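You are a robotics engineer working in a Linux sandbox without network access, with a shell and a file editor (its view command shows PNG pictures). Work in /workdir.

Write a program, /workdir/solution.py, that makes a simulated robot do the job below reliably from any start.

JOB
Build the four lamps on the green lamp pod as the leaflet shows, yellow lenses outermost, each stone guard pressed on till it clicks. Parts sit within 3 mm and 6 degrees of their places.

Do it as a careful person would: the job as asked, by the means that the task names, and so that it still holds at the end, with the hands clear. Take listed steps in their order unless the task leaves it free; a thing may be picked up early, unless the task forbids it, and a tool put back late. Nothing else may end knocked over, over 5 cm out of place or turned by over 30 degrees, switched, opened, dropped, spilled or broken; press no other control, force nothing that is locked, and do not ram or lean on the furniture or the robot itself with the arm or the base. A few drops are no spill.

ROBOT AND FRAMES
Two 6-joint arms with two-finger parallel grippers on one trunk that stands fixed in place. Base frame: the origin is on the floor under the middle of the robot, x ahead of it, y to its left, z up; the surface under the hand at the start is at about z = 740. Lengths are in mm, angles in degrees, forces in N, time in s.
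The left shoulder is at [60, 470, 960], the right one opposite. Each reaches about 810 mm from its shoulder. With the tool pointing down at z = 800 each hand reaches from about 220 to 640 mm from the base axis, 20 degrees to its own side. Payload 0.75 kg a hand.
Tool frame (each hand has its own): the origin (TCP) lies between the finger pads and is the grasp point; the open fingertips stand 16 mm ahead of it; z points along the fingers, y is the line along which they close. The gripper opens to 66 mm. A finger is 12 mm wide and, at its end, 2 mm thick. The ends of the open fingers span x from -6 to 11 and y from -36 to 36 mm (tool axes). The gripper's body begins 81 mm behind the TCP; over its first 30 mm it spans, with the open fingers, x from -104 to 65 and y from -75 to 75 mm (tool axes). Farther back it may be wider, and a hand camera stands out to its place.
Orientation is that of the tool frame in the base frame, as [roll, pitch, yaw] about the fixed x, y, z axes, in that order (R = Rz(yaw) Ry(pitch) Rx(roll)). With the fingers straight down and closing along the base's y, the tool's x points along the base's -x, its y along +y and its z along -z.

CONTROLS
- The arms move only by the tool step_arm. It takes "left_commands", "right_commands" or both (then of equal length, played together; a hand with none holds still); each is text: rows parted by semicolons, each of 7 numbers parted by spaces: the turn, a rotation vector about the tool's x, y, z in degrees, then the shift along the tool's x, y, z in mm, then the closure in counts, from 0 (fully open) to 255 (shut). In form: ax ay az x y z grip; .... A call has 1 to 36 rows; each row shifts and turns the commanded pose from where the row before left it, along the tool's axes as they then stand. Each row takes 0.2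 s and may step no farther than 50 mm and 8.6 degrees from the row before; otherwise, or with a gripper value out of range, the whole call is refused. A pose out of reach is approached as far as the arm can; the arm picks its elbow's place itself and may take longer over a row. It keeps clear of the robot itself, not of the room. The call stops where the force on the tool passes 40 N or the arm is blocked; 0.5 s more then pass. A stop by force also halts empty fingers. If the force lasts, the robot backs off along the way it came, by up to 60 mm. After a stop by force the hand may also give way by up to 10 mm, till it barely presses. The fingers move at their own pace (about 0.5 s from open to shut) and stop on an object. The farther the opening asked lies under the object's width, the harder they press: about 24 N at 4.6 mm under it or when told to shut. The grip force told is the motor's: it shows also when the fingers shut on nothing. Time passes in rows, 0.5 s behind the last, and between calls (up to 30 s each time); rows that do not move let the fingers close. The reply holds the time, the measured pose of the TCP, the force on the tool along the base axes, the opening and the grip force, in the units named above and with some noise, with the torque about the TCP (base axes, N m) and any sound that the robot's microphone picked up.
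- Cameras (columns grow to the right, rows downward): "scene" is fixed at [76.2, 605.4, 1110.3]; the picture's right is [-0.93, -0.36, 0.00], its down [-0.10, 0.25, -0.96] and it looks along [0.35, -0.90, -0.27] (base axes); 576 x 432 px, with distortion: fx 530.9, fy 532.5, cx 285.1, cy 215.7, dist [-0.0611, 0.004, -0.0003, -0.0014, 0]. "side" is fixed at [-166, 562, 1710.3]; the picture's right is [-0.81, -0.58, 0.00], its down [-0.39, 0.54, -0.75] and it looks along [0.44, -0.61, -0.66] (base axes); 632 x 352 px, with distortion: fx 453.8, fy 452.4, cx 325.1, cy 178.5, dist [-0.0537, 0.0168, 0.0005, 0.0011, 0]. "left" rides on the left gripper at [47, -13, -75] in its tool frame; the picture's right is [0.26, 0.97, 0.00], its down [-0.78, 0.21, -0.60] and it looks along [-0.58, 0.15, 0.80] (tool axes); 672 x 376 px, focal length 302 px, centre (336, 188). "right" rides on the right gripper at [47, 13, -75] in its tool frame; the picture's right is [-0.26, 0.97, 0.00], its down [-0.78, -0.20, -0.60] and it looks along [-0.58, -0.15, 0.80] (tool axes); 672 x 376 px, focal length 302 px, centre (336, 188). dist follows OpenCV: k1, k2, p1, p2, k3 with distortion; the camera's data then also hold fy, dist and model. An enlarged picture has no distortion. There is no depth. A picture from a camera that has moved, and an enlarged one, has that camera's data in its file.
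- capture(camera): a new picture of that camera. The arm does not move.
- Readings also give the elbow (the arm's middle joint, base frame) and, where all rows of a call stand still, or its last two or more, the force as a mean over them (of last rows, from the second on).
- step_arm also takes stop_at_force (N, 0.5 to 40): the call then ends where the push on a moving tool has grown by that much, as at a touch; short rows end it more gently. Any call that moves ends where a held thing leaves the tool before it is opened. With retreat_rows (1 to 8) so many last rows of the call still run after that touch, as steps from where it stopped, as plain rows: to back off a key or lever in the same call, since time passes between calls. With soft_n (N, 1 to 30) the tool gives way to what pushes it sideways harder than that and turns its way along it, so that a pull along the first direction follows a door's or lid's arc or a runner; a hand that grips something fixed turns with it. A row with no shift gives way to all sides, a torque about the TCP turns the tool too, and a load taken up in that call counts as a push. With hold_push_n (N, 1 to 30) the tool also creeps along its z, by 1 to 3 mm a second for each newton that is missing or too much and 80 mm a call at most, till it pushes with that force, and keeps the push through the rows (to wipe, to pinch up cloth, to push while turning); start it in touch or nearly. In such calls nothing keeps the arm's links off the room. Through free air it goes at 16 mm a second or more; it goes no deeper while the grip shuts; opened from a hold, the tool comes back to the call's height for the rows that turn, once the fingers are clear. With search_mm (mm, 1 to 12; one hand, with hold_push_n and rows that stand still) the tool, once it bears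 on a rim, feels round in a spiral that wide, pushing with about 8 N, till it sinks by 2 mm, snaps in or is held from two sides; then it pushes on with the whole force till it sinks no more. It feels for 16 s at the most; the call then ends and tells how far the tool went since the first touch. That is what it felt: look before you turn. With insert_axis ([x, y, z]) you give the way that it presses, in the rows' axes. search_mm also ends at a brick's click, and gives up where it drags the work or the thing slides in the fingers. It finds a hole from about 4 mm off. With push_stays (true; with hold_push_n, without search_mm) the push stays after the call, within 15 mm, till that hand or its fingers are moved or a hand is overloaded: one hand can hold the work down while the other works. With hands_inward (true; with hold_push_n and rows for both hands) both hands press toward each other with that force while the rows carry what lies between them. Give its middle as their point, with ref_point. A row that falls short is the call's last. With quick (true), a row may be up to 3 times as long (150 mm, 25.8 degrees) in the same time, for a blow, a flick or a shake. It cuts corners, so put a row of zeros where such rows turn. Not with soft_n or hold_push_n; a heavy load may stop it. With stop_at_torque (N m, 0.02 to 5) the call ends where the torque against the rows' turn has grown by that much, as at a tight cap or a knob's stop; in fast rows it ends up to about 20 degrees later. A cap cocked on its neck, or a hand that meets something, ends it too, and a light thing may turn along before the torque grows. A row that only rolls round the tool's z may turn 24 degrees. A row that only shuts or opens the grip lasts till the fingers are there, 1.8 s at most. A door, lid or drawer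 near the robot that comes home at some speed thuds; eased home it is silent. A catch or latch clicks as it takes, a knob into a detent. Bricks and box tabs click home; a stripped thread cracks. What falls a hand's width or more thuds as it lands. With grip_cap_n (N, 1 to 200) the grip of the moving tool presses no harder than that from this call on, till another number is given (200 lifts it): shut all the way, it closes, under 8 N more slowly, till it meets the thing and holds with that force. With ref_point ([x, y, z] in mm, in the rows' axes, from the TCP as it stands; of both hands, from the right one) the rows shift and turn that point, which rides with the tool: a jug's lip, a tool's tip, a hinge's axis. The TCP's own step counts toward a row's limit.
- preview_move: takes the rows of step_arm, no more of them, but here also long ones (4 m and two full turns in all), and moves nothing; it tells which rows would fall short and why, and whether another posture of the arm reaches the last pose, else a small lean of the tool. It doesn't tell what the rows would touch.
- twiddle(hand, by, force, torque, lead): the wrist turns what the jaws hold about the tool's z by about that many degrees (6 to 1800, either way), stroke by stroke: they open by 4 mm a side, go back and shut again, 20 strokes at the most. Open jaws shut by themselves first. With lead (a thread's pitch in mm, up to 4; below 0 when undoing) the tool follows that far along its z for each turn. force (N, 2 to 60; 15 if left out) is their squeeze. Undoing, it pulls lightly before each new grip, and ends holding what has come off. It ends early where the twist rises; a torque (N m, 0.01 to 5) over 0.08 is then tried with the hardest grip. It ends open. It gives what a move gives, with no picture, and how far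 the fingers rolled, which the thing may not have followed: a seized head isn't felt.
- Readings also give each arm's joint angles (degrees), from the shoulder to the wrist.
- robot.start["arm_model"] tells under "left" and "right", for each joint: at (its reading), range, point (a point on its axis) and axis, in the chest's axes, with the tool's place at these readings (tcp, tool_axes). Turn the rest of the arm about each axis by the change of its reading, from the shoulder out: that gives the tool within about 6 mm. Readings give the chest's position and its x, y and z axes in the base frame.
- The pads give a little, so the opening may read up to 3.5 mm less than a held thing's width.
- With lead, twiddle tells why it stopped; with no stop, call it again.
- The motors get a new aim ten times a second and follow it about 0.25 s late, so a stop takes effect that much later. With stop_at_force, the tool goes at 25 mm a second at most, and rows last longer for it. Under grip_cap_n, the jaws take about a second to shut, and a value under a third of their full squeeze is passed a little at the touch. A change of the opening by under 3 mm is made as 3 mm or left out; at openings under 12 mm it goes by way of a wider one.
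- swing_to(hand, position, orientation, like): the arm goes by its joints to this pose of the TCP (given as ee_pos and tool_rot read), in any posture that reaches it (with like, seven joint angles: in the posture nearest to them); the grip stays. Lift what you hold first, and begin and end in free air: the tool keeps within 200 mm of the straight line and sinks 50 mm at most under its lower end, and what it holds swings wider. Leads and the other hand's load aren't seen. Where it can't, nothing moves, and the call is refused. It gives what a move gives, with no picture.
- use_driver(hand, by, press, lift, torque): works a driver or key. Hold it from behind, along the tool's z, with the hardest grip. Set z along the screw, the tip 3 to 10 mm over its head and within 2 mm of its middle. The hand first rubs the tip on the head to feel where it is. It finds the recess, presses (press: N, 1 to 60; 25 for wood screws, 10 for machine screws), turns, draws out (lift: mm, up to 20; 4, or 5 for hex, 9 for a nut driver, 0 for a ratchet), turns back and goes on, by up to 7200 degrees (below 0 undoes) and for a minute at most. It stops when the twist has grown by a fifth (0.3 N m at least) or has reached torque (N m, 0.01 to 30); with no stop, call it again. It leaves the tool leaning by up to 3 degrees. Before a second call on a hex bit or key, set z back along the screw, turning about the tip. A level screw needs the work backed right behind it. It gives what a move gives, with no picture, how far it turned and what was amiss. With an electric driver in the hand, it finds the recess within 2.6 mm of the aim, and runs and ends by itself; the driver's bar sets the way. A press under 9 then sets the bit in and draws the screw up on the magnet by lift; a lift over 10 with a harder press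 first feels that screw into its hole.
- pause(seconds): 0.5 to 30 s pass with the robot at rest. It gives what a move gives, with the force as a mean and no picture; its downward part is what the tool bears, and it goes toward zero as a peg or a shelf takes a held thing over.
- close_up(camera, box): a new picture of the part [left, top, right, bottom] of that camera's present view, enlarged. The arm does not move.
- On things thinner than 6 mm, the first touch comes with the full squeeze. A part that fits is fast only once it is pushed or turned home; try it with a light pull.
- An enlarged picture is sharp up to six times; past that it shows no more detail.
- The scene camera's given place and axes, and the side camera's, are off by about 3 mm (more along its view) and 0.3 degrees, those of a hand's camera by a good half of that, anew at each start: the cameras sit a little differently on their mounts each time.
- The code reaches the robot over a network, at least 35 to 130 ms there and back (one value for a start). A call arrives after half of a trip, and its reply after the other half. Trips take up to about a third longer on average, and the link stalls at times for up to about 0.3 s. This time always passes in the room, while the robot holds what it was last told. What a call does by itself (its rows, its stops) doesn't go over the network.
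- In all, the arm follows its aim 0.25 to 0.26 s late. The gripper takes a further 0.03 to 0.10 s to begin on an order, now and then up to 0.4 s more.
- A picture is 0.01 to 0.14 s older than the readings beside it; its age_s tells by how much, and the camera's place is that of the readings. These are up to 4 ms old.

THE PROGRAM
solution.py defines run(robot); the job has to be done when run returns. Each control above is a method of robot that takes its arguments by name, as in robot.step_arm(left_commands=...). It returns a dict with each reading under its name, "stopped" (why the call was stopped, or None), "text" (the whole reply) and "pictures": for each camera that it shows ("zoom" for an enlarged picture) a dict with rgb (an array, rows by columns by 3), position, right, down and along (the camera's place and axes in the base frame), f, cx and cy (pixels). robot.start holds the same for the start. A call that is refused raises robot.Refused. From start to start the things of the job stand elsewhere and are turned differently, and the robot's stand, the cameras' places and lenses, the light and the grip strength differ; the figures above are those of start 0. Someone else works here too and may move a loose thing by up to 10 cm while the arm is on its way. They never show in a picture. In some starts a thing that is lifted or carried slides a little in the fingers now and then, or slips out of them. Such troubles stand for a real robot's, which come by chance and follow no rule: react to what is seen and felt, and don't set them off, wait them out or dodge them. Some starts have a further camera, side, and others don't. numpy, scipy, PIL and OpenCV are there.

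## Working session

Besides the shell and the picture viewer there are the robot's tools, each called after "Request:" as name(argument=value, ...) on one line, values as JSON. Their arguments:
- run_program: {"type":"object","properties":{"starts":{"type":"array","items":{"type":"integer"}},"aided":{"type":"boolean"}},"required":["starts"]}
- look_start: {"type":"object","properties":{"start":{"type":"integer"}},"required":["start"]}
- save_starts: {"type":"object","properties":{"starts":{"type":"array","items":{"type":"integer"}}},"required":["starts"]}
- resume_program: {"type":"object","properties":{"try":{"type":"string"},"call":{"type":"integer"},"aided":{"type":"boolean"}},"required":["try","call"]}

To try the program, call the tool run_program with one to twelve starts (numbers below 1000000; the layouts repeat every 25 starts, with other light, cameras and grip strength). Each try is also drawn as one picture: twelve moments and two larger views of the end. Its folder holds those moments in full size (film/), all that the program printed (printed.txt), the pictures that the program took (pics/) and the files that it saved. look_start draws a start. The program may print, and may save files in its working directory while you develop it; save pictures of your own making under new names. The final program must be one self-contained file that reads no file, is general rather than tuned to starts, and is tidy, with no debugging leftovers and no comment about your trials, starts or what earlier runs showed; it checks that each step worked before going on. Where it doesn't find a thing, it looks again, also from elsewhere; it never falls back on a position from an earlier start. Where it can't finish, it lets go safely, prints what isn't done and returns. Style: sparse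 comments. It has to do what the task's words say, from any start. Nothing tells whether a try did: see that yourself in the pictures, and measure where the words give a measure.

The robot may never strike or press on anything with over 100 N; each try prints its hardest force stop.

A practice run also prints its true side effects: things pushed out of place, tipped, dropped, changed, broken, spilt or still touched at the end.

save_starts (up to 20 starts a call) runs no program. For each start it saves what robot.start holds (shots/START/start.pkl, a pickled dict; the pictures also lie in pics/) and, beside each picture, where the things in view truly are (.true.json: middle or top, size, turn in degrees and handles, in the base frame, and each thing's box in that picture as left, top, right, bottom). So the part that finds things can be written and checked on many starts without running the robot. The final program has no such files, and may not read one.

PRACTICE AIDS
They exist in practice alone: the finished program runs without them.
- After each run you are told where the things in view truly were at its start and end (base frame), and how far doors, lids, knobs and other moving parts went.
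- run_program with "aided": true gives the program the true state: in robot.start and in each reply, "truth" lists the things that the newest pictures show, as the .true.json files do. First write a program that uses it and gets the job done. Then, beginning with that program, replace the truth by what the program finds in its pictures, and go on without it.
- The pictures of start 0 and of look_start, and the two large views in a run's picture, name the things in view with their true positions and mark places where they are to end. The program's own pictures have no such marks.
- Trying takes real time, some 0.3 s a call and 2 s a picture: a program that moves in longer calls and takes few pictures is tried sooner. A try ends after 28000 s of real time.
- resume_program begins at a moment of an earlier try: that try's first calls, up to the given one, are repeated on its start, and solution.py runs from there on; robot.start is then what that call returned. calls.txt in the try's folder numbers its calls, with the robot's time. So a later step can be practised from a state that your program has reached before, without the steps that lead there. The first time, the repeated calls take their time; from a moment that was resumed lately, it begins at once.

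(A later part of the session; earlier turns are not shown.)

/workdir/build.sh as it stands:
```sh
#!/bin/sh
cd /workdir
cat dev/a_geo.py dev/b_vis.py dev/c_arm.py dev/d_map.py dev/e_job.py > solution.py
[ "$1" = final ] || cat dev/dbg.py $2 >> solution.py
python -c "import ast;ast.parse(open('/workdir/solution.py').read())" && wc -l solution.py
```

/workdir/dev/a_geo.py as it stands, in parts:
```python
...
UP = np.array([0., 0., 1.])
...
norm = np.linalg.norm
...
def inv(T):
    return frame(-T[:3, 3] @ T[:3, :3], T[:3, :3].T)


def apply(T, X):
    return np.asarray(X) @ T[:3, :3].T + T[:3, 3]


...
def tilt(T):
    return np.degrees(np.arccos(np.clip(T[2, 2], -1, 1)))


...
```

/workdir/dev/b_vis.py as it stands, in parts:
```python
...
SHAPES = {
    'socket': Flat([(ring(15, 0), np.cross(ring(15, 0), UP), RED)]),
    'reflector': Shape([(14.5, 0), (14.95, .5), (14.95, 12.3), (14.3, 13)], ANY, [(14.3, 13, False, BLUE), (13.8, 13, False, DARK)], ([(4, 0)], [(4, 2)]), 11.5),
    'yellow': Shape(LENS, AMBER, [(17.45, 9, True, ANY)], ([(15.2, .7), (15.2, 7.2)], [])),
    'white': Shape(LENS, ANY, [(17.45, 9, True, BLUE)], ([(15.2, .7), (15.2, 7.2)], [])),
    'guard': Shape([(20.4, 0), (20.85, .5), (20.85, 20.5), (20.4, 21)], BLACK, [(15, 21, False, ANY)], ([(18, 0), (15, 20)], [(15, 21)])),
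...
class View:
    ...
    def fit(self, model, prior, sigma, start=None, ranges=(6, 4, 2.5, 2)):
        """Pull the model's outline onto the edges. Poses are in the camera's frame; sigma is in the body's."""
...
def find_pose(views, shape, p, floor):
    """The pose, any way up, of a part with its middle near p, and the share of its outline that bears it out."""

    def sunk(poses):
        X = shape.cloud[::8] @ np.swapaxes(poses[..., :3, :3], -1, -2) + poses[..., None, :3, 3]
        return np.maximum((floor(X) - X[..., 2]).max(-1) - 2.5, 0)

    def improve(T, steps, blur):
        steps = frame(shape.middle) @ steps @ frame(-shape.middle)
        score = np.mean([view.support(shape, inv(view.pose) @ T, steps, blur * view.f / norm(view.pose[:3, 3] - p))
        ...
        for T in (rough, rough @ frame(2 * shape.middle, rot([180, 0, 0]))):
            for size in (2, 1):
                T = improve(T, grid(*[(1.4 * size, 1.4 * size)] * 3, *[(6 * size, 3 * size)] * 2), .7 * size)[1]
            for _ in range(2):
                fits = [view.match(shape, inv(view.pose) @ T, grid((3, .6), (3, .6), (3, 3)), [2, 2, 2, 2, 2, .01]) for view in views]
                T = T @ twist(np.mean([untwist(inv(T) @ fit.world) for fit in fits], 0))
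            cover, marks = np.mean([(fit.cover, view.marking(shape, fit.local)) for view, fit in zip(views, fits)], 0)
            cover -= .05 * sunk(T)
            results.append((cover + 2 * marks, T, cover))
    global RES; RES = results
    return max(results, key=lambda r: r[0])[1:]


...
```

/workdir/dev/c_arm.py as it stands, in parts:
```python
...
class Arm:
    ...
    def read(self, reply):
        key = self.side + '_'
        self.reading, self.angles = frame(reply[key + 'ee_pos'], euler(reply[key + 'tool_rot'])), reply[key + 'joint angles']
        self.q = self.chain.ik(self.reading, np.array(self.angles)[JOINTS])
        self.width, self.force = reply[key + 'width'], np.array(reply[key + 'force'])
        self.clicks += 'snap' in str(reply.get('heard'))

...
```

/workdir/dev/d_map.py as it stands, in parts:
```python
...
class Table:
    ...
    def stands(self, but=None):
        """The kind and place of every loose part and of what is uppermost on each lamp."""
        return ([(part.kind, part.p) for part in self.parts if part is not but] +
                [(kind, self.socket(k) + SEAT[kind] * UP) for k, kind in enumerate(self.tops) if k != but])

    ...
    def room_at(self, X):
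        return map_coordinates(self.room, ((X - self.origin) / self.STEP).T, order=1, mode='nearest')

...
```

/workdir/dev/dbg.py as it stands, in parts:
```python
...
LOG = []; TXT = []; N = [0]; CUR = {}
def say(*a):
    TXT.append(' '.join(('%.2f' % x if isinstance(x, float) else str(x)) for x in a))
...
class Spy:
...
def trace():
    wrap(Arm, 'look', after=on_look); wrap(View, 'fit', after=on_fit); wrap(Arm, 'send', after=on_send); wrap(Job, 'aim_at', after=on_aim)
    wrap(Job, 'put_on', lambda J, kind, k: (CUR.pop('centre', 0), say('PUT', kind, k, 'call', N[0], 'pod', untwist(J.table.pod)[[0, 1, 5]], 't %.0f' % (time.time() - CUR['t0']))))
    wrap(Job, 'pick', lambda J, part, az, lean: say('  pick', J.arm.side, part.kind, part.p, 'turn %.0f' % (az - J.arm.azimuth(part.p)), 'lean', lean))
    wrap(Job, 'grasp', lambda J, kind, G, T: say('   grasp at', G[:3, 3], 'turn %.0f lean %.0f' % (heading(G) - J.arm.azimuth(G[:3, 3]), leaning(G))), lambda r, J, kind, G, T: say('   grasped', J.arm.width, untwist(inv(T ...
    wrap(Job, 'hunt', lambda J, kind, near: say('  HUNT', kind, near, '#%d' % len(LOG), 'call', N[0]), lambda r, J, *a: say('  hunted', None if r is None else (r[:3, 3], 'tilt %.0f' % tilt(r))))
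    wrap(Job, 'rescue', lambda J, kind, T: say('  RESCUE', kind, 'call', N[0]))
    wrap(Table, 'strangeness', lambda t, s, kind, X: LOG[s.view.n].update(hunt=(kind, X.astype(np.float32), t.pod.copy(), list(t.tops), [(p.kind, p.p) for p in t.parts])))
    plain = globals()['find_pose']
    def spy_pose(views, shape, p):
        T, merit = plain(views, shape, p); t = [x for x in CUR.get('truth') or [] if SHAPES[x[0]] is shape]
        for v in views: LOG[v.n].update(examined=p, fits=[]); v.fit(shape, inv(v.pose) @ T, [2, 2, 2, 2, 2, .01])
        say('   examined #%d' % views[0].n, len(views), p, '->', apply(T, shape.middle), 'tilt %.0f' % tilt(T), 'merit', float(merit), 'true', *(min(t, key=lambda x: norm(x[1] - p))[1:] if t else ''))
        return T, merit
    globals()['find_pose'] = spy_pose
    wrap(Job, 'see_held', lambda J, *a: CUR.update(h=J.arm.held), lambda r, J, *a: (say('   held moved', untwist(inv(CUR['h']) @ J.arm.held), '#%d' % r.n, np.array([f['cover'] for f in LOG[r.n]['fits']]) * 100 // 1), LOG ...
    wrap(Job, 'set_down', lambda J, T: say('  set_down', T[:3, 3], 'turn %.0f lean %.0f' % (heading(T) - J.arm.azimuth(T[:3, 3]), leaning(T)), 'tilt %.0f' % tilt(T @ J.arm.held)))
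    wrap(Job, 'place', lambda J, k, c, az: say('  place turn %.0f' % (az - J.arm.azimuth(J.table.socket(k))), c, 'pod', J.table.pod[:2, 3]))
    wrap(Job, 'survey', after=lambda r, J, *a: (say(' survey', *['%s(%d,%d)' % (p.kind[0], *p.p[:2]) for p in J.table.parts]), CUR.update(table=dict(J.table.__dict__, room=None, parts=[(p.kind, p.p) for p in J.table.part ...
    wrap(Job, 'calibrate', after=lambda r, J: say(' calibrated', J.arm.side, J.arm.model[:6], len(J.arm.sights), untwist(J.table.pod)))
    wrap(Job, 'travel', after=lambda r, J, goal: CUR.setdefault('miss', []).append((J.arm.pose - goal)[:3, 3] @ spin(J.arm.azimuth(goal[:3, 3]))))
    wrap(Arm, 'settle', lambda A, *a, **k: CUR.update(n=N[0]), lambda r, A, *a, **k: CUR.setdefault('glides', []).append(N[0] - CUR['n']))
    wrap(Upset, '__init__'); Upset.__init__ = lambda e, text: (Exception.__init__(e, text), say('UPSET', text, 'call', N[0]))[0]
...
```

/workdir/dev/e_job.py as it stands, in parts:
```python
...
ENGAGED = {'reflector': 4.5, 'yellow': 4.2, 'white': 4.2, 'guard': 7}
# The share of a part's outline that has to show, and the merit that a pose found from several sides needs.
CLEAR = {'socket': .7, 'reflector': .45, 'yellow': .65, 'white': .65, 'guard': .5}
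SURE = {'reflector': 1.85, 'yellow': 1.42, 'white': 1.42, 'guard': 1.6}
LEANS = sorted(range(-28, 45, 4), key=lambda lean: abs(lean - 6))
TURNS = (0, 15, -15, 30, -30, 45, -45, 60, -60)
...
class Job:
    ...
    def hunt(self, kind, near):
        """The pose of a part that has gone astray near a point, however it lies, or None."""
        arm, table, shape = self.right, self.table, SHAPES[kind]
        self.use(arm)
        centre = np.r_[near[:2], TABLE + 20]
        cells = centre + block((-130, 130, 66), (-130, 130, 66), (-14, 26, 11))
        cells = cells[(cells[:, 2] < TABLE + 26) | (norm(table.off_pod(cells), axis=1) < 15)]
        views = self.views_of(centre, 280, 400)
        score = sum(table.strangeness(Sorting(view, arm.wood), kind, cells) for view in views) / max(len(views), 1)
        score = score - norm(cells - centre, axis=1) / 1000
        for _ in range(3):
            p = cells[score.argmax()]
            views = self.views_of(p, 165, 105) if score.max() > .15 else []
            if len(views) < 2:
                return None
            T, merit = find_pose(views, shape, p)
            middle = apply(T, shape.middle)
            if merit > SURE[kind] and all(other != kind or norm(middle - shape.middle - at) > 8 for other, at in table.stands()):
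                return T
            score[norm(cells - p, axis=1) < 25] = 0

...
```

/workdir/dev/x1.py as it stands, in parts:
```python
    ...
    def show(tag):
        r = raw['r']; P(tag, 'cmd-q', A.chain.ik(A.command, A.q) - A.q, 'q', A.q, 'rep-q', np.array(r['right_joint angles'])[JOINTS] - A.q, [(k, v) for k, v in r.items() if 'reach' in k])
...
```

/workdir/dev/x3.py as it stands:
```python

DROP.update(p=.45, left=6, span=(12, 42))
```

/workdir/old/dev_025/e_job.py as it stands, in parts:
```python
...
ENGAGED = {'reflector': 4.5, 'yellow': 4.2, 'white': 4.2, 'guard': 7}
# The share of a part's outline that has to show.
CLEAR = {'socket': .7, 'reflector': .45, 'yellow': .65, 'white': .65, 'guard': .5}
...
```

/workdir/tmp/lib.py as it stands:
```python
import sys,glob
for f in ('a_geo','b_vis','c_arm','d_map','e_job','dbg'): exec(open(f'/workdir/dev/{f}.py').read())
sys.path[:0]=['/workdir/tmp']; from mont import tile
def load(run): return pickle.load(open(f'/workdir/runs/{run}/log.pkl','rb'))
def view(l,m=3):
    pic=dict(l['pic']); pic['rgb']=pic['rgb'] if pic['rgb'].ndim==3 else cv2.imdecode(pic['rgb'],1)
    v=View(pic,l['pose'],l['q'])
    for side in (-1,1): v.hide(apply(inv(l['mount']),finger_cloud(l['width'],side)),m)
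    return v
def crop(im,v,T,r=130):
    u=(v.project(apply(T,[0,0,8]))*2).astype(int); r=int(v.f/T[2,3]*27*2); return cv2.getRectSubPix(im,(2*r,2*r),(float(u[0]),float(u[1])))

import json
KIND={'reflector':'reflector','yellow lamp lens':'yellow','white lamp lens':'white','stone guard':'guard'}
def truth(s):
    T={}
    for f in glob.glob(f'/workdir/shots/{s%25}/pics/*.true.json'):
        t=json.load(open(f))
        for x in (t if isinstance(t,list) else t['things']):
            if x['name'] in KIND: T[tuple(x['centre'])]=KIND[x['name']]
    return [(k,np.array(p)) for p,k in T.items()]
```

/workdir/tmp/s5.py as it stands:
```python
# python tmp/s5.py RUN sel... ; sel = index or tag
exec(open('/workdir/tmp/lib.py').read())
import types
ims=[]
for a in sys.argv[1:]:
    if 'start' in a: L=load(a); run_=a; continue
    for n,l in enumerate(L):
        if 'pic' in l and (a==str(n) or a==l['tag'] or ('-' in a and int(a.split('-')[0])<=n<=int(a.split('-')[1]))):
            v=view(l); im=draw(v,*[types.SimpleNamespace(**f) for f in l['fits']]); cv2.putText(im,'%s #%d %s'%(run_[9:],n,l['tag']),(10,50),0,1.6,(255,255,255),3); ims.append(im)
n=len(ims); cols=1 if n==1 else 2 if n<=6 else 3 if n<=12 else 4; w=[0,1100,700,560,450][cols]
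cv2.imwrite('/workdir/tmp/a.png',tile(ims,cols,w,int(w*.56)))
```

```bash
cd /workdir && python - <<'E'
import re
p='dev/b_vis.py'; s=open(p).read()
s=s.replace('''    """The pose, any way up, of a part with its middle near p, and the share of its outline that bears it out."""''','''    """The pose, any way up, of a part with its middle near p, or None if outline and marks do not bear one out."""''')
s=s.replace('''            results.append((cover + 2 * marks, T, cover))
    global RES; RES = results
    return max(results, key=lambda r: r[0])[1:]
''','''            results.append((cover + 2 * marks + .08 * (tilt(T) < 10), cover, T))
    merit, cover, T = max(results, key=lambda r: r[0])
    return T if cover > .5 and merit > 1.45 else None
''')
open(p,'w').write(s)
p='dev/e_job.py'; s=open(p).read()
s=s.replace('''# The share of a part's outline that has to show, and the merit that a pose found from several sides needs.''','''# The share of a part's outline that has to show.''')
s=s.replace('''SURE = {'reflector': 1.85, 'yellow': 1.42, 'white': 1.42, 'guard': 1.6}\n''','')
s=s.replace('''        score = score - norm(cells - centre, axis=1) / 1000
''','''        score = score - norm(cells - centre, axis=1) / 1000 - .3 * (table.room_at(cells) < 1) * (table.room_at(cells + 60 * UP) < 1)
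''')
s=s.replace('''            T, merit = find_pose(views, shape, p)
            middle = apply(T, shape.middle)
            if merit > SURE[kind] and all(other != kind or norm(middle - shape.middle - at) > 8 for other, at in table.stands()):
                return T
''','''            T = find_pose(views, shape, p, table.floor)
            if T is not None and all(other != kind or norm(apply(T, shape.middle) - shape.middle - at) > 8 for other, at in table.stands()):
                return T
''')
open(p,'w').write(s)
p='dev/dbg.py'; s=open(p).read()
a=s.index("    def spy_pose"); b=s.index("    globals()['find_pose'] = spy_pose")
s=s[:a]+'''    def spy_pose(views, shape, p, floor):
        keep = []; plain_max = max
        def spy_max(*a, **k):
            r = plain_max(*a, **k)
            if isinstance(r, tuple) and len(r) == 3: keep.append(r)
            return r
        globals()['max'] = spy_max
        try: ok = plain(views, shape, p, floor)
        finally: del globals()['max']
        merit, cover, T = keep[-1]; t = [x for x in CUR.get('truth') or [] if SHAPES[x[0]] is shape]
        for v in views: LOG[v.n].update(examined=p, fits=[]); v.fit(shape, inv(v.pose) @ T, [2, 2, 2, 2, 2, .01])
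        say('   examined #%d' % views[0].n, len(views), p, '->', 'OK' if ok is not None else 'no', apply(T, shape.middle), 'tilt %.0f' % tilt(T), 'cover', float(cover), 'merit', float(merit), 'true', *(min(t, key=lambda x: norm(x[1] - p))[1:] if t else ''))
        return ok
'''+s[b:]
open(p,'w').write(s)
E
cat tmp/st5.py | head -30; grep -n "room_at" dev/*.py
```

```text
import sys; exec(open('/workdir/tmp/lib.py').read())
def table_of(run,l):
    t=Table(l['hunt'][2]); d=load_cached(run)[-1]['table']
    t.origin,t.cells,t.bare=d['origin'],d['cells'],d['bare']; t.tops=l['hunt'][3]; t.parts=[Part(*x) for x in l['hunt'][4]]; t.measure_room(); return t
C={}
def load_cached(r):
    if r not in C: C[r]=load(r)
    return C[r]
if __name__=='__main__':
  run=sys.argv[1]; L=load_cached(run); seen=[]
  for n,l in enumerate(L):
    if 'hunt' in l: h=l
    if 'examined' in l and not ('examined' in L[n-1] and np.allclose(L[n-1]['examined'],l['examined'])):
        p=l['examined']
        if any(norm(p-s)<14 for s in seen): continue
        seen.append(p); ls=[x for x in L[n:n+3] if 'examined' in x and np.allclose(x['examined'],p)]
        t=table_of(run,h); kind=h['hunt'][0]
        T,c=find_pose([view(x) for x in ls],SHAPES[kind],p,t.floor); m=max(r[0] for r in RES); mid=apply(T,SHAPES[kind].middle)
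        true=any(x[0]==kind and norm(x[1]-mid)<16 for x in l['truth'])
        print(run[4:],n,mid.round(),'tilt %.0f cover %.2f merit %.2f room %.0f'%(tilt(T),c,m,t.room_at(p[None])[0]),'TRUE'*true,flush=True)
dev/d_map.py:85:    def room_at(self, X):
dev/d_map.py:90:        gaps = [self.room_at(X).min() - 5]
dev/e_job.py:203:        score = score - norm(cells - centre, axis=1) / 1000 - .3 * (table.room_at(cells) < 1) * (table.room_at(cells + 60 * UP) < 1)
```

```bash
cd /workdir && sed -i 's/ - .3 \* (table.room_at(cells) < 1) \* (table.room_at(cells + 60 \* UP) < 1)/ - .3 * (table.room_at(cells + 60 * UP) < 1)/' dev/e_job.py && echo "
DROP.update(p=.4, left=4, span=(12, 42))" > dev/x3.py && cat dev/inject.py dev/x3.py > tmp/extra.py && ./build.sh x tmp/extra.py
```

```text
1579 solution.py
```

Request:
run_program(starts=[1,9,10,13], aided=true)

```text
start 1: the program ran to its end; ended at 1010 s after 496 calls; force stops 0; side effects: none; picture: runs/028_start1/film.png
truly, at the start (base frame, mm): reflector middle [457.0, 48.0, 746.0], turned 140.0 degrees; yellow lamp lens middle [240.0, 20.0, 746.0], turned 155.0 degrees; reflector middle [413.0, -17.0, 746.0], turned 20.0 degrees; white lamp lens middle [354.0, -473.0, 746.0], turned 163.0 degrees; reflector middle [344.0, 1.0, 746.0], turned -83.0 degrees; white lamp lens middle [214.0, -244.0, 746.0], turned 48.0 degrees; reflector middle [260.0, 93.0, 746.0], turned -140.0 degrees; yellow lamp lens middle [256.0, -72.0, 746.0], turned -59.0 degrees; stone guard middle [487.0, -457.0, 750.0], turned -55.0 degrees; stone guard middle [380.0, -85.0, 750.0], turned 14.0 degrees; stone guard middle [279.0, -269.0, 750.0], turned -177.0 degrees; stone guard middle [316.0, -188.0, 750.0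], turned 173.0 degrees; red terminal middle [367.0, 145.0, 767.0], turned -90.0 degrees; black terminal middle [413.0, 145.0, 767.0], turned -90.0 degrees; cell link middle [459.0, 145.0, 766.0], turned -90.0 degrees; terminal board middle [412.0, 145.0, 746.0], turned -90.0 degrees
truly, at the end (base frame, mm): reflector middle [470.0, -233.0, 766.0], turned 87.0 degrees; yellow lamp lens middle [240.0, 20.0, 746.0], turned 155.0 degrees; reflector middle [469.0, -125.0, 766.0], turned -34.0 degrees; white lamp lens middle [469.0, -125.0, 772.0], turned -154.0 degrees; reflector middle [469.0, -71.0, 766.0], turned -116.0 degrees; white lamp lens middle [214.0, -244.0, 746.0], turned 48.0 degrees; reflector middle [469.0, -180.0, 766.0], turned 155.0 degrees; yellow lamp lens middle [469.0, -71.0, 772.0], turned -125.0 degrees; stone guard middle [487.0, -457.0, 750.0], turned -55.0 degrees; stone guard middle [313.0, -87.0, 750.0], turned 17.0 degrees; stone guard middle [279.0, -269.0, 750.0], turned -177.0 degrees; stone guard middle [316.0, -188.0, 750.0], turned 173.0 degrees; lamp pod middle [469.0, -153.0, 755.0], turned -90.0 degrees; green cell middle [355.0, 453.0, 759.0], turned -90.0 degrees; green cell middle [355.0, 407.0, 759.0], turned -90.0 degrees; leaflet middle [689.0, -199.0, 873.0], turned -103.0 degrees
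Upset: the right arm stopped: injected drop in put_on/place
Upset: the right arm stopped: injected drop in put_on/place
Upset: the right arm stopped: injected drop in place/travel
Upset: the right arm stopped: injected drop in put_on/place
Upset: lamp 2 does not look as it should
Upset: lamp 2 does not look as it should
Upset: lamp 2 does not look as it should
Upset: lamp 2 does not look as it should
Upset: lamp 2 does not look as it should
Upset: lamp 2 does not look as it should
Upset: lamp 2 does not look as it should
Upset: lamp 2 does not look as it should
Not done: gave up

start 9: the program ran to its end; ended at 1085 s after 544 calls; force stops 0; side effects: none; picture: runs/028_start9/film.png
truly, at the start (base frame, mm): reflector middle [384.0, 67.0, 746.0], turned -23.0 degrees; yellow lamp lens middle [285.0, -36.0, 746.0], turned -113.0 degrees; reflector middle [417.0, -66.0, 746.0], turned 174.0 degrees; white lamp lens middle [480.0, -6.0, 746.0], turned 110.0 degrees; reflector middle [501.0, 59.0, 746.0], turned 7.0 degrees; white lamp lens middle [272.0, -169.0, 746.0], turned -169.0 degrees; reflector middle [377.0, 5.0, 746.0], turned -77.0 degrees; yellow lamp lens middle [400.0, -225.0, 746.0], turned -87.0 degrees; stone guard middle [513.0, -336.0, 750.0], turned 133.0 degrees; stone guard middle [425.0, -288.0, 750.0], turned -169.0 degrees; stone guard middle [365.0, -453.0, 750.0], turned -1.0 degrees; stone guard middle [363.0, -384.0, 750.0], turned 122.0 degrees; red terminal middle [417.0, 145.0, 767.0], turned -90.0 degrees; lamp pod middle [515.0, -160.0, 755.0], turned -90.0 degrees; black terminal middle [463.0, 145.0, 767.0], turned -90.0 degrees; terminal board middle [462.0, 145.0, 746.0], turned -90.0 degrees
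truly, at the end (base frame, mm): reflector middle [519.0, -170.0, 766.0], turned -45.0 degrees; yellow lamp lens middle [519.0, -62.0, 772.0], turned -130.0 degrees; reflector middle [519.0, -116.0, 766.0], turned 120.0 degrees; white lamp lens middle [519.0, -170.0, 772.0], turned 96.0 degrees; reflector middle [518.0, -224.0, 766.0], turned -22.0 degrees; white lamp lens middle [519.0, -116.0, 772.0], turned 178.0 degrees; reflector middle [519.0, -62.0, 766.0], turned -90.0 degrees; yellow lamp lens middle [518.0, -224.0, 772.0], turned -143.0 degrees; stone guard middle [519.0, -62.0, 771.0], turned 162.0 degrees; stone guard middle [519.0, -224.0, 771.0], turned -164.0 degrees; stone guard middle [519.0, -116.0, 771.0], turned 35.0 degrees; stone guard middle [519.0, -170.0, 771.0], turned 139.0 degrees; green cell middle [405.0, 453.0, 759.0], turned -90.0 degrees; green cell middle [405.0, 407.0, 759.0], turned -90.0 degrees; cell strap middle [325.0, 340.0, 749.0], turned -90.0 degrees; cell link middle [407.0, 535.0, 766.0], turned -90.0 degrees
Upset: the right arm stopped: injected drop in put_on/place
Upset: the right arm stopped: injected drop in put_on/place
Upset: the right arm stopped: injected drop in put_on/place
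Upset: the right arm stopped: injected drop in put_on/place

start 10: the program ran to its end; ended at 3030 s after 1235 calls; force stops 0; side effects: none; picture: runs/028_start10/film.png
truly, at the start (base frame, mm): reflector middle [254.0, -85.0, 746.0], turned -88.0 degrees; yellow lamp lens middle [423.0, -262.0, 746.0], turned -149.0 degrees; reflector middle [327.0, -48.0, 746.0], turned 7.0 degrees; white lamp lens middle [509.0, -376.0, 746.0], turned -9.0 degrees; reflector middle [277.0, 52.0, 746.0], turned 124.0 degrees; white lamp lens middle [434.0, -130.0, 746.0], turned -25.0 degrees; reflector middle [384.0, 41.0, 746.0], turned 164.0 degrees; yellow lamp lens middle [363.0, -148.0, 746.0], turned -104.0 degrees; stone guard middle [449.0, 0.0, 750.0], turned -179.0 degrees; stone guard middle [298.0, -166.0, 750.0], turned 73.0 degrees; stone guard middle [468.0, -486.0, 750.0], turned 33.0 degrees; stone guard middle [401.0, -338.0, 750.0], turned 101.0 degrees; red terminal middle [417.0, 145.0, 767.0], turned -90.0 degrees; black terminal middle [463.0, 145.0, 767.0], turned -90.0 degrees; terminal board middle [462.0, 145.0, 746.0], turned -90.0 degrees; cell link middle [509.0, 145.0, 766.0], turned -90.0 degrees
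truly, at the end (base frame, mm): reflector middle [551.0, -208.0, 766.0], turned -119.0 degrees; yellow lamp lens middle [551.0, -207.0, 772.0], turned -69.0 degrees; reflector middle [518.0, -50.0, 766.0], turned 3.0 degrees; white lamp lens middle [530.0, -103.0, 772.0], turned 32.0 degrees; reflector middle [530.0, -102.0, 766.0], turned 105.0 degrees; white lamp lens middle [540.0, -155.0, 772.0], turned -12.0 degrees; reflector middle [540.0, -155.0, 766.0], turned 168.0 degrees; yellow lamp lens middle [518.0, -50.0, 772.0], turned -100.0 degrees; stone guard middle [552.0, -208.0, 771.0], turned 157.0 degrees; stone guard middle [540.0, -155.0, 771.0], turned 57.0 degrees; stone guard middle [518.0, -49.0, 771.0], turned 79.0 degrees; stone guard middle [529.0, -102.0, 771.0], turned 122.0 degrees; green cell middle [405.0, 407.0, 759.0], turned -90.0 degrees; cell strap middle [325.0, 340.0, 749.0], turned -90.0 degrees; green cell middle [405.0, 361.0, 759.0], turned -90.0 degrees; cell board middle [405.0, 340.0, 746.0], turned -90.0 degrees
Upset: the right arm stopped: injected drop in place/travel
Upset: the right arm stopped: injected drop in place/travel
Upset: the right arm stopped: injected drop in set_down/travel
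Upset: the right arm stopped: injected drop in set_down/travel
Upset: the yellow lens does not sit right
Upset: the yellow lens could not be set upright
Upset: the yellow lens could not be set upright
Upset: the yellow lens could not be set upright
Upset: the yellow lens could not be set upright

start 13: the program ran to its end; ended at 1258 s after 602 calls; force stops 0; side effects: none; picture: runs/028_start13/film.png
truly, at the start (base frame, mm): reflector middle [376.0, 21.0, 746.0], turned 98.0 degrees; yellow lamp lens middle [471.0, -245.0, 746.0], turned -149.0 degrees; reflector middle [395.0, -127.0, 746.0], turned -68.0 degrees; white lamp lens middle [311.0, -159.0, 746.0], turned 69.0 degrees; reflector middle [474.0, 21.0, 746.0], turned -146.0 degrees; white lamp lens middle [465.0, -160.0, 746.0], turned 125.0 degrees; reflector middle [402.0, 115.0, 746.0], turned -40.0 degrees; yellow lamp lens middle [545.0, -4.0, 746.0], turned -35.0 degrees; stone guard middle [412.0, -338.0, 750.0], turned -66.0 degrees; stone guard middle [370.0, -472.0, 750.0], turned 40.0 degrees; stone guard middle [464.0, -69.0, 750.0], turned -175.0 degrees; stone guard middle [555.0, -471.0, 750.0], turned 82.0 degrees; red terminal middle [467.0, 145.0, 767.0], turned -90.0 degrees; black terminal middle [513.0, 145.0, 767.0], turned -90.0 degrees; green cell middle [455.0, 227.0, 759.0], turned -90.0 degrees; terminal board middle [512.0, 145.0, 746.0], turned -90.0 degrees
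truly, at the end (base frame, mm): reflector middle [573.0, -115.0, 766.0], turned -102.0 degrees; yellow lamp lens middle [571.0, -60.0, 772.0], turned -133.0 degrees; reflector middle [571.0, -61.0, 766.0], turned -75.0 degrees; white lamp lens middle [573.0, -114.0, 772.0], turned 60.0 degrees; reflector middle [574.0, -169.0, 766.0], turned -166.0 degrees; white lamp lens middle [574.0, -169.0, 772.0], turned 115.0 degrees; reflector middle [577.0, -222.0, 766.0], turned -83.0 degrees; yellow lamp lens middle [576.0, -222.0, 772.0], turned -84.0 degrees; stone guard middle [571.0, -61.0, 771.0], turned -42.0 degrees; stone guard middle [575.0, -168.0, 771.0], turned 71.0 degrees; stone guard middle [576.0, -222.0, 771.0], turned 174.0 degrees; stone guard middle [573.0, -114.0, 771.0], turned 87.0 degrees; cell strap middle [375.0, 340.0, 749.0], turned -90.0 degrees; green cell middle [455.0, 407.0, 759.0], turned -90.0 degrees; green cell middle [455.0, 361.0, 759.0], turned -90.0 degrees; cell board middle [455.0, 340.0, 746.0], turned -90.0 degrees
Upset: the right arm stopped: injected drop in put_on/place
Upset: the right arm stopped: injected drop in place/travel
Upset: the right arm stopped: injected drop in set_down/travel
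Upset: the right arm stopped: injected drop in place/travel
```

```bash
cd /workdir && python tmp/rs.py 028 | cut -c1-190 | head -110
```

```text
== 028_start1 snaps 0 pod moved [4, 7, 0] END call 496 t 652
reflector 3 : injected drop in put_on/place call 57
    examined #27 3 [ 433 -112 750 ] -> no [430 -95 759] tilt 107 cover 0.26 merit 1.17 true [465 -79 766] 0
    examined #30 3 [469 -76 778 ] -> OK [466 -82 765] tilt 2 cover 0.59 merit 1.88 true [465 -79 766] 0
reflector 2 : injected drop in put_on/place call 93
    examined #39 3 [ 462 -157 770 ] -> OK [ 461 -149 771] tilt 23 cover 0.57 merit 2.10 true [ 461 -146 772] 23
    #42 rescue reflector [ 462 -147 766] tilt 22 cov 0.60 1.00
    grasp at [ 462 -146 783] turn 40 lean 0
    grasped 28.40 [-3 0 -0 -0 0 -0 ] level -22
    set_down [ 386 -340 756] turn 0 lean -22 tilt 0
    examined #46 3 [ 377 -340 758 ] -> OK [ 378 -342 747] tilt 1 cover 0.64 merit 2.31 true [ 379 -340 746] 0
reflector 0 : injected drop in place/travel call 194
    examined #63 3 [542 -22 754 ] -> OK [543 -23 744] tilt 1 cover 0.82 merit 2.48 true [542 -20 746] 0
yellow 3 : injected drop in put_on/place call 250
    examined #77 3 [462 -97 766 ] -> OK [ 461 -101 772] tilt 25 cover 0.82 merit 1.54 true [461 -97 773] 26
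    #80 rescue yellow [461 -98 768 ] tilt 25 cov 0.88 1.00
    grasp at [462 -98 784] turn 30 lean 0
    grasped 34.20 [-3 -0 -1 0 0 -0] level -25
    set_down [263 -96 756] turn 0 lean -24 tilt 1
    examined #84 3 [ 256 -105 754 ] -> OK [ 256 -104 746] tilt 0 cover 0.98 merit 1.78 true [ 256 -101 746] 0
white 1 : lamp 2 does not look as it should call 340
    survey g(315,-191) w(212,-243) g(277,-270) g(486,-460) g(313,-90) y(241,17)
white 1 : lamp 2 does not look as it should call 362
    survey g(485,-459) w(213,-245) g(315,-191) g(314,-90) g(278,-273) y(241,18)
white 1 : lamp 2 does not look as it should call 384
    survey g(486,-463) y(240,20) g(313,-89) g(315,-190) g(277,-272) w(212,-245)
white 1 : lamp 2 does not look as it should call 406
    survey g(277,-272) w(213,-245) y(240,19) g(485,-463) g(315,-190) g(313,-89)
white 1 : lamp 2 does not look as it should call 430
    survey g(313,-90) w(212,-246) y(241,17) g(486,-462) g(278,-271) g(316,-189)
white 1 : lamp 2 does not look as it should call 450
    survey g(485,-461) y(241,18) w(212,-245) g(315,-190) g(313,-89) g(277,-272)
white 1 : lamp 2 does not look as it should call 472
    survey g(278,-272) w(213,-245) y(240,18) g(312,-89) g(314,-190) g(485,-462)
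white 1 : lamp 2 does not look as it should call 496
white 1 : gave up call 496
   PRINTED ['Upset: lamp 2 does not look as it should', 'Upset: lamp 2 does not look as it should', 'Not done: gave up', '']
== 028_start9 snaps 4 pod moved [2, 13, -1] END call 544 t 864
reflector 3 : injected drop in put_on/place call 42
    examined #20 3 [ 513 -109 774 ] -> OK [ 515 -101 770] tilt 21 cover 0.58 merit 2.23 true [508 -92 771] 21
    #23 rescue reflector [ 516 -100 767] tilt 20 cov 0.51 1.00
    grasp at [ 516 -100 785] turn 20 lean 7
    grasped 28.10 [-4 0 -4 0 0 -0 ] level -13
    set_down [ 383 -125 761] turn 0 lean -14 tilt 1
    examined #27 3 [ 378 -129 750 ] -> OK [ 376 -131 748] tilt 0 cover 0.77 merit 2.52 true [ 369 -123 746] 0
reflector 2 : injected drop in put_on/place call 122
    examined #40 3 [ 511 -161 770 ] -> OK [ 515 -152 770] tilt 21 cover 0.61 merit 2.20 true [ 508 -143 772] 22
    #43 rescue reflector [ 515 -150 767] tilt 21 cov 0.47 1.00
    grasp at [ 516 -150 785 ] turn 20 lean 0
    grasped 29.00 [ 0 0 1 -0 0 -0] level -21
    set_down [ 384 -124 756] turn 0 lean -20 tilt 1
    examined #47 3 [ 377 -130 758 ] -> OK [ 378 -129 748] tilt 0 cover 0.78 merit 2.53 true [ 371 -121 746] 0
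reflector 0 : injected drop in put_on/place call 226
    examined #65 3 [ 488 -219 746 ] -> no [ 483 -205 758] tilt 117 cover 0.26 merit 1.12 true [ 513 -239 766] 0
    examined #68 3 [ 528 -247 774 ] -> OK [ 519 -248 766] tilt 1 cover 0.61 merit 2.03 true [ 513 -239 766] 0
yellow 0 : injected drop in put_on/place call 333
    examined #90 3 [ 477 -300 762 ] -> OK [ 473 -311 746] tilt 180 cover 0.95 merit 2.12 true [ 469 -303 746] 180
    #93 rescue yellow [ 474 -311 752] tilt 179 cov 0.97 1.00
    grasp at [ 482 -317 753] turn -59 lean -42
    grasped 34.30 [ 0 0 0 -0 -0 -0] level 138
    set_down [ 327 -178 808] turn 82 lean 86 tilt 52
    examined #97 3 [ 329 -181 746 ] -> OK [ 325 -178 747] tilt 0 cover 0.97 merit 1.77 true [ 319 -171 746] 0
== 028_start10 snaps 4 pod moved [19, 29, 11] END call 1235 t 2149
reflector 1 : injected drop in place/travel call 89
    examined #29 3 [459 -64 762 ] -> OK [462 -60 744] tilt 1 cover 0.87 merit 2.54 true [458 -69 746] 0
yellow 3 : injected drop in place/travel call 168
    examined #47 3 [457 -81 754 ] -> OK [451 -80 745] tilt 179 cover 0.99 merit 2.08 true [447 -89 746] 180
    #50 rescue yellow [450 -81 751] tilt 179 cov 0.97 1.00
    grasp at [452 -79 757 ] turn -0 lean 0
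    grasped 33.80 [-0 -0 0 0 -0 -0] level 179
    set_down [301 -47 758 ] turn 0 lean 0 tilt 179
    examined #54 3 [297 -52 754] -> OK [298 -49 745] tilt 180 cover 0.99 merit 2.14 true
    #57 rescue yellow [299 -51 750] tilt 179 cov 0.95 1.00
    grasp at [308 -54 753] turn -79 lean -42
    grasped 34.00 [-0 -0 0 -0 0 -0] level 139
    set_down [ 336 -419 810] turn -82 lean 88 tilt 51
yellow 3 : injected drop in set_down/travel call 220
    examined #62 3 [ 290 -386 758 ] -> OK [ 296 -388 750] tilt 180 cover 0.99 merit 2.16 true [ 285 -396 746] 180
    #65 rescue yellow [ 296 -389 753] tilt 179 cov 0.95 1.00
    grasp at [ 305 -387 754] turn -10 lean -42
    grasped 34.20 [ 0 -0 0 0 0 0 ] level 138
    set_down [ 336 -419 808] turn -82 lean 86 tilt 52
yellow 3 : injected drop in set_down/travel call 248
    hunted None
    survey w(514,-367) g(478,-479) w(438,-122) g(408,-331) y(367,-141) y(304,-354) g(302,-159) g(449,7)
yellow 0 : the yellow lens does not sit right call 392
    examined #100 3 [ 508 -226 750] -> OK [ 503 -229 746] tilt 180 cover 0.98 merit 2.11 true
    #103 rescue yellow [ 503 -229 752] tilt 179 cov 0.95 1.00
    grasp at [ 505 -228 758] turn 0 lean 0
    grasped 33.80 [-0 0 -0 0 -0 -0 ] level 180
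    set_down [321 -47 757 ] turn 0 lean 0 tilt 180
    examined #107 3 [316 -49 754 ] -> OK [322 -46 745] tilt 180 cover 0.98 merit 2.16 true [318 -53 746] 180
    #110 rescue yellow [323 -48 750] tilt 179 cov 0.95 1.00
    grasp at [332 -52 753] turn -79 lean -42
    grasped 34.20 [-0 0 -0 -0 0 -1 ] level 138
    set_down [308 -57 810] turn 81 lean 88 tilt 50
    examined #114 3 [373 -69 750 ] -> OK [376 -72 745] tilt 180 cover 0.98 merit 2.10 true
    #117 rescue yellow [374 -73 750] tilt 179 cov 0.95 1.00
    grasp at [368 -66 752] turn 79 lean -42
    grasped 34.00 [ 0 0 -0 0 0 0] level 138
    set_down [328 -57 808] turn 81 lean 86 tilt 52
    examined #121 3 [363 -94 754 ] -> OK [367 -99 746 ] tilt 180 cover 0.98 merit 2.13 true [ 363 -106 746] 180
    #124 rescue yellow [ 365 -100 750] tilt 179 cov 0.95 1.00
    grasp at [360 -92 752] turn 69 lean -42
    grasped 33.80 [ 1 -0 0 0 0 0] level 138
    set_down [308 -57 810] turn 81 lean 88 tilt 50
    examined #128 3 [337 -86 750 ] -> OK [341 -86 745] tilt 180 cover 0.98 merit 2.10 true
    #131 rescue yellow [342 -88 751] tilt 179 cov 0.97 1.00
    grasp at [351 -90 753] turn -69 lean -42
    grasped 34.00 [-1 0 0 -0 -0 -0] level 138
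```

```bash
cd /workdir && python tmp/rs.py 028 | cut -c1-190 | tail -n +111 | grep -v "^    #" | head -90; grep -n "aim_at" runs/028_start1/log.txt | tail -12
```

```text
    set_down [328 -57 808] turn 81 lean 86 tilt 52
    examined #135 3 [372 -95 750 ] -> OK [376 -96 745] tilt 180 cover 0.97 merit 2.14 true [ 372 -104 746] 180
    grasp at [368 -90 752] turn 79 lean -42
    grasped 33.80 [ 1 -0 -0 0 0 0] level 138
    set_down [308 -57 810] turn 81 lean 88 tilt 50
yellow 0 : the yellow lens could not be set upright call 550
    examined #143 3 [335 -69 750 ] -> OK [339 -71 745] tilt 180 cover 0.98 merit 2.11 true [335 -78 746] 180
    grasp at [349 -77 753] turn -79 lean -42
    grasped 34.20 [-1 0 -0 -0 0 -0] level 138
    set_down [328 -57 808] turn 81 lean 86 tilt 52
    examined #150 3 [371 -74 754 ] -> OK [376 -76 745] tilt 180 cover 0.99 merit 2.11 true [373 -83 746] 180
    grasp at [368 -70 752] turn 79 lean -42
    grasped 34.00 [ 1 -0 0 0 0 -0] level 138
    set_down [308 -57 810] turn 81 lean 88 tilt 50
    examined #157 3 [353 -89 750 ] -> OK [356 -91 746 ] tilt 180 cover 0.99 merit 2.10 true
    grasp at [349 -84 752] turn 69 lean -42
    grasped 33.80 [ 1 0 -0 0 0 -0] level 138
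    set_down [308 -57 810] turn 81 lean 88 tilt 50
    examined #164 3 [355 -93 750 ] -> OK [359 -96 746 ] tilt 180 cover 0.98 merit 2.11 true
    grasp at [353 -89 752] turn 69 lean -42
    grasped 33.80 [ 1 -0 -0 0 0 0] level 138
    set_down [328 -57 808] turn 81 lean 86 tilt 52
    examined #171 3 [368 -95 750 ] -> OK [372 -98 746 ] tilt 180 cover 0.97 merit 2.08 true
    grasp at [364 -92 752] turn 79 lean -42
    grasped 33.80 [ 0 -0 -0 0 -0 -0 ] level 138
    set_down [328 -57 808] turn 81 lean 86 tilt 52
    examined #178 3 [362 -95 754 ] -> OK [368 -96 746 ] tilt 180 cover 0.97 merit 2.12 true [ 364 -104 746] 180
    grasp at [360 -90 752] turn 79 lean -42
    grasped 34.00 [ 0 -0 -0 0 0 0] level 138
    set_down [308 -57 810] turn 81 lean 88 tilt 50
yellow 0 : the yellow lens could not be set upright call 712
    examined #186 3 [331 -82 754 ] -> OK [336 -82 746 ] tilt 180 cover 0.99 merit 2.12 true
    grasp at [347 -87 753] turn -69 lean -42
    grasped 34.00 [ 0 -0 0 -0 -0 -0] level 138
    set_down [328 -57 808] turn 81 lean 86 tilt 52
    examined #193 3 [371 -99 750 ] -> OK [ 376 -101 746 ] tilt 180 cover 0.98 merit 2.13 true [ 372 -109 746] 180
    grasp at [368 -94 752] turn 79 lean -42
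    grasped 34.00 [ 2 0 -0 0 -0 0] level 138
    set_down [308 -57 810] turn 81 lean 88 tilt 50
    examined #200 3 [350 -65 754 ] -> OK [356 -65 745] tilt 180 cover 0.99 merit 2.15 true [352 -72 746] 180
    grasp at [365 -72 753] turn -89 lean -42
    grasped 34.00 [-0 0 -0 -0 -0 -0] level 138
    set_down [328 -57 808] turn 81 lean 86 tilt 52
    examined #207 3 [368 -90 754 ] -> OK [375 -90 746 ] tilt 180 cover 0.97 merit 2.14 true [371 -98 746] 180
    grasp at [367 -84 752] turn 79 lean -42
    grasped 33.80 [ 1 -0 0 0 0 0] level 138
    set_down [308 -57 810] turn 81 lean 88 tilt 50
    examined #214 3 [335 -87 750 ] -> OK [340 -86 745] tilt 180 cover 0.98 merit 2.09 true [336 -93 746] 180
    grasp at [332 -79 752] turn 69 lean -42
    grasped 33.80 [-0 -0 1 0 0 0] level 138
    set_down [328 -57 808] turn 81 lean 86 tilt 52
    examined #221 3 [366 -97 754 ] -> OK [371 -99 745] tilt 180 cover 0.97 merit 2.13 true
    grasp at [363 -93 752] turn 79 lean -42
    grasped 34.00 [ 0 -0 -0 0 0 0] level 138
    set_down [308 -57 810] turn 81 lean 88 tilt 50
yellow 0 : the yellow lens could not be set upright call 872
    examined #229 3 [345 -80 750 ] -> OK [349 -80 745] tilt 180 cover 0.98 merit 2.15 true
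    grasp at [359 -86 753] turn -79 lean -42
    grasped 34.20 [-1 0 -0 -0 0 -0] level 138
    set_down [308 -57 810] turn 81 lean 88 tilt 50
    examined #236 3 [356 -86 754 ] -> OK [362 -86 746 ] tilt 180 cover 0.99 merit 2.13 true
    grasp at [354 -80 752] turn 79 lean -42
    grasped 34.20 [ 1 -0 -0 0 -0 -0 ] level 138
    set_down [328 -57 808] turn 81 lean 86 tilt 52
    examined #243 3 [355 -89 750 ] -> OK [358 -90 746 ] tilt 180 cover 0.99 merit 2.13 true [354 -98 746] 180
    grasp at [351 -83 752] turn 69 lean -42
    grasped 33.80 [ 0 0 1 0 -0 0] level 138
    set_down [328 -57 808] turn 81 lean 86 tilt 52
    examined #250 3 [367 -99 750 ] -> OK [371 -99 746 ] tilt 180 cover 0.98 merit 2.13 true
    grasp at [363 -93 752] turn 79 lean -42
    grasped 33.80 [ 2 -0 0 0 -0 0] level 138
    set_down [328 -57 808] turn 81 lean 86 tilt 52
    examined #257 3 [359 -90 754 ] -> OK [366 -90 746 ] tilt 179 cover 0.97 merit 2.12 true
    grasp at [357 -84 752] turn 79 lean -42
    grasped 34.00 [ 2 -0 1 0 0 0] level 138
    set_down [308 -57 810] turn 81 lean 88 tilt 50
    examined #264 3 [349 -77 754 ] -> OK [354 -77 745] tilt 180 cover 0.99 merit 2.11 true [351 -85 746] 180
    grasp at [363 -85 753] turn -89 lean -42
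    grasped 33.80 [-0 0 -0 -0 0 -0] level 138
    set_down [308 -57 810] turn 81 lean 88 tilt 50
yellow 0 : the yellow lens could not be set upright call 1037
    examined #272 3 [357 -94 754 ] -> OK [363 -94 745] tilt 179 cover 0.99 merit 2.16 true [ 359 -101 746] 180
    grasp at [356 -87 752] turn 69 lean -42
    grasped 34.00 [ 1 -0 1 0 0 0] level 138
    set_down [308 -57 810] turn 81 lean 88 tilt 50
    examined #279 3 [ 375 -121 746 ] -> OK [ 371 -117 746] tilt 0 cover 0.98 merit 1.78 true [ 366 -124 746] 0
== 028_start13 snaps 4 pod moved [7, 16, 1] END call 602 t 1013
reflector 3 : injected drop in put_on/place call 44
    examined #21 3 [ 566 -107 762 ] -> OK [ 563 -102 764] tilt 0 cover 0.77 merit 2.58 true [ 558 -102 767] 0
    grasp at [ 563 -102 777] turn 0 lean 14
102:   #66 aim_at socket [ 466.9 -241.4  760.3] tilt 0.1 cov 1.00 1.00
123:   #71 aim_at reflector [466.1 -79.2 759.9] tilt 0.1 cov 0.51 1.00
143:   #87 aim_at reflector [466.5 -78.8 759.4] tilt 0.2 cov 0.59 1.00
161:   #91 aim_at reflector [ 467.2 -131.7  759.1] tilt 0.3 cov 0.63 1.00
179:   #95 aim_at reflector [ 470.1 -182.6  759.4] tilt 0.1 cov 0.42 1.00
184:   #105 aim_at reflector [ 470.  -182.5  759.7] tilt 0.1 cov 0.34 1.00
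189:   #115 aim_at reflector [ 469.4 -182.9  760.3] tilt 0.1 cov 0.34 1.00
194:   #125 aim_at reflector [ 469.2 -183.   760.3] tilt 0.2 cov 0.33 1.00
199:   #136 aim_at reflector [ 469.6 -182.7  760. ] tilt 0.0 cov 0.31 1.00
204:   #145 aim_at reflector [ 470.  -182.6  759.5] tilt 0.1 cov 0.36 1.00
209:   #155 aim_at reflector [ 469.3 -183.   760.7] tilt 0.1 cov 0.33 1.00
214:   #166 aim_at reflector [ 469.3 -183.   760.4] tilt 0.1 cov 0.34 1.00
```

```bash
cd /workdir && python tmp/s5.py 028_start1 87 91 95 105
```

```text
(no output)
```

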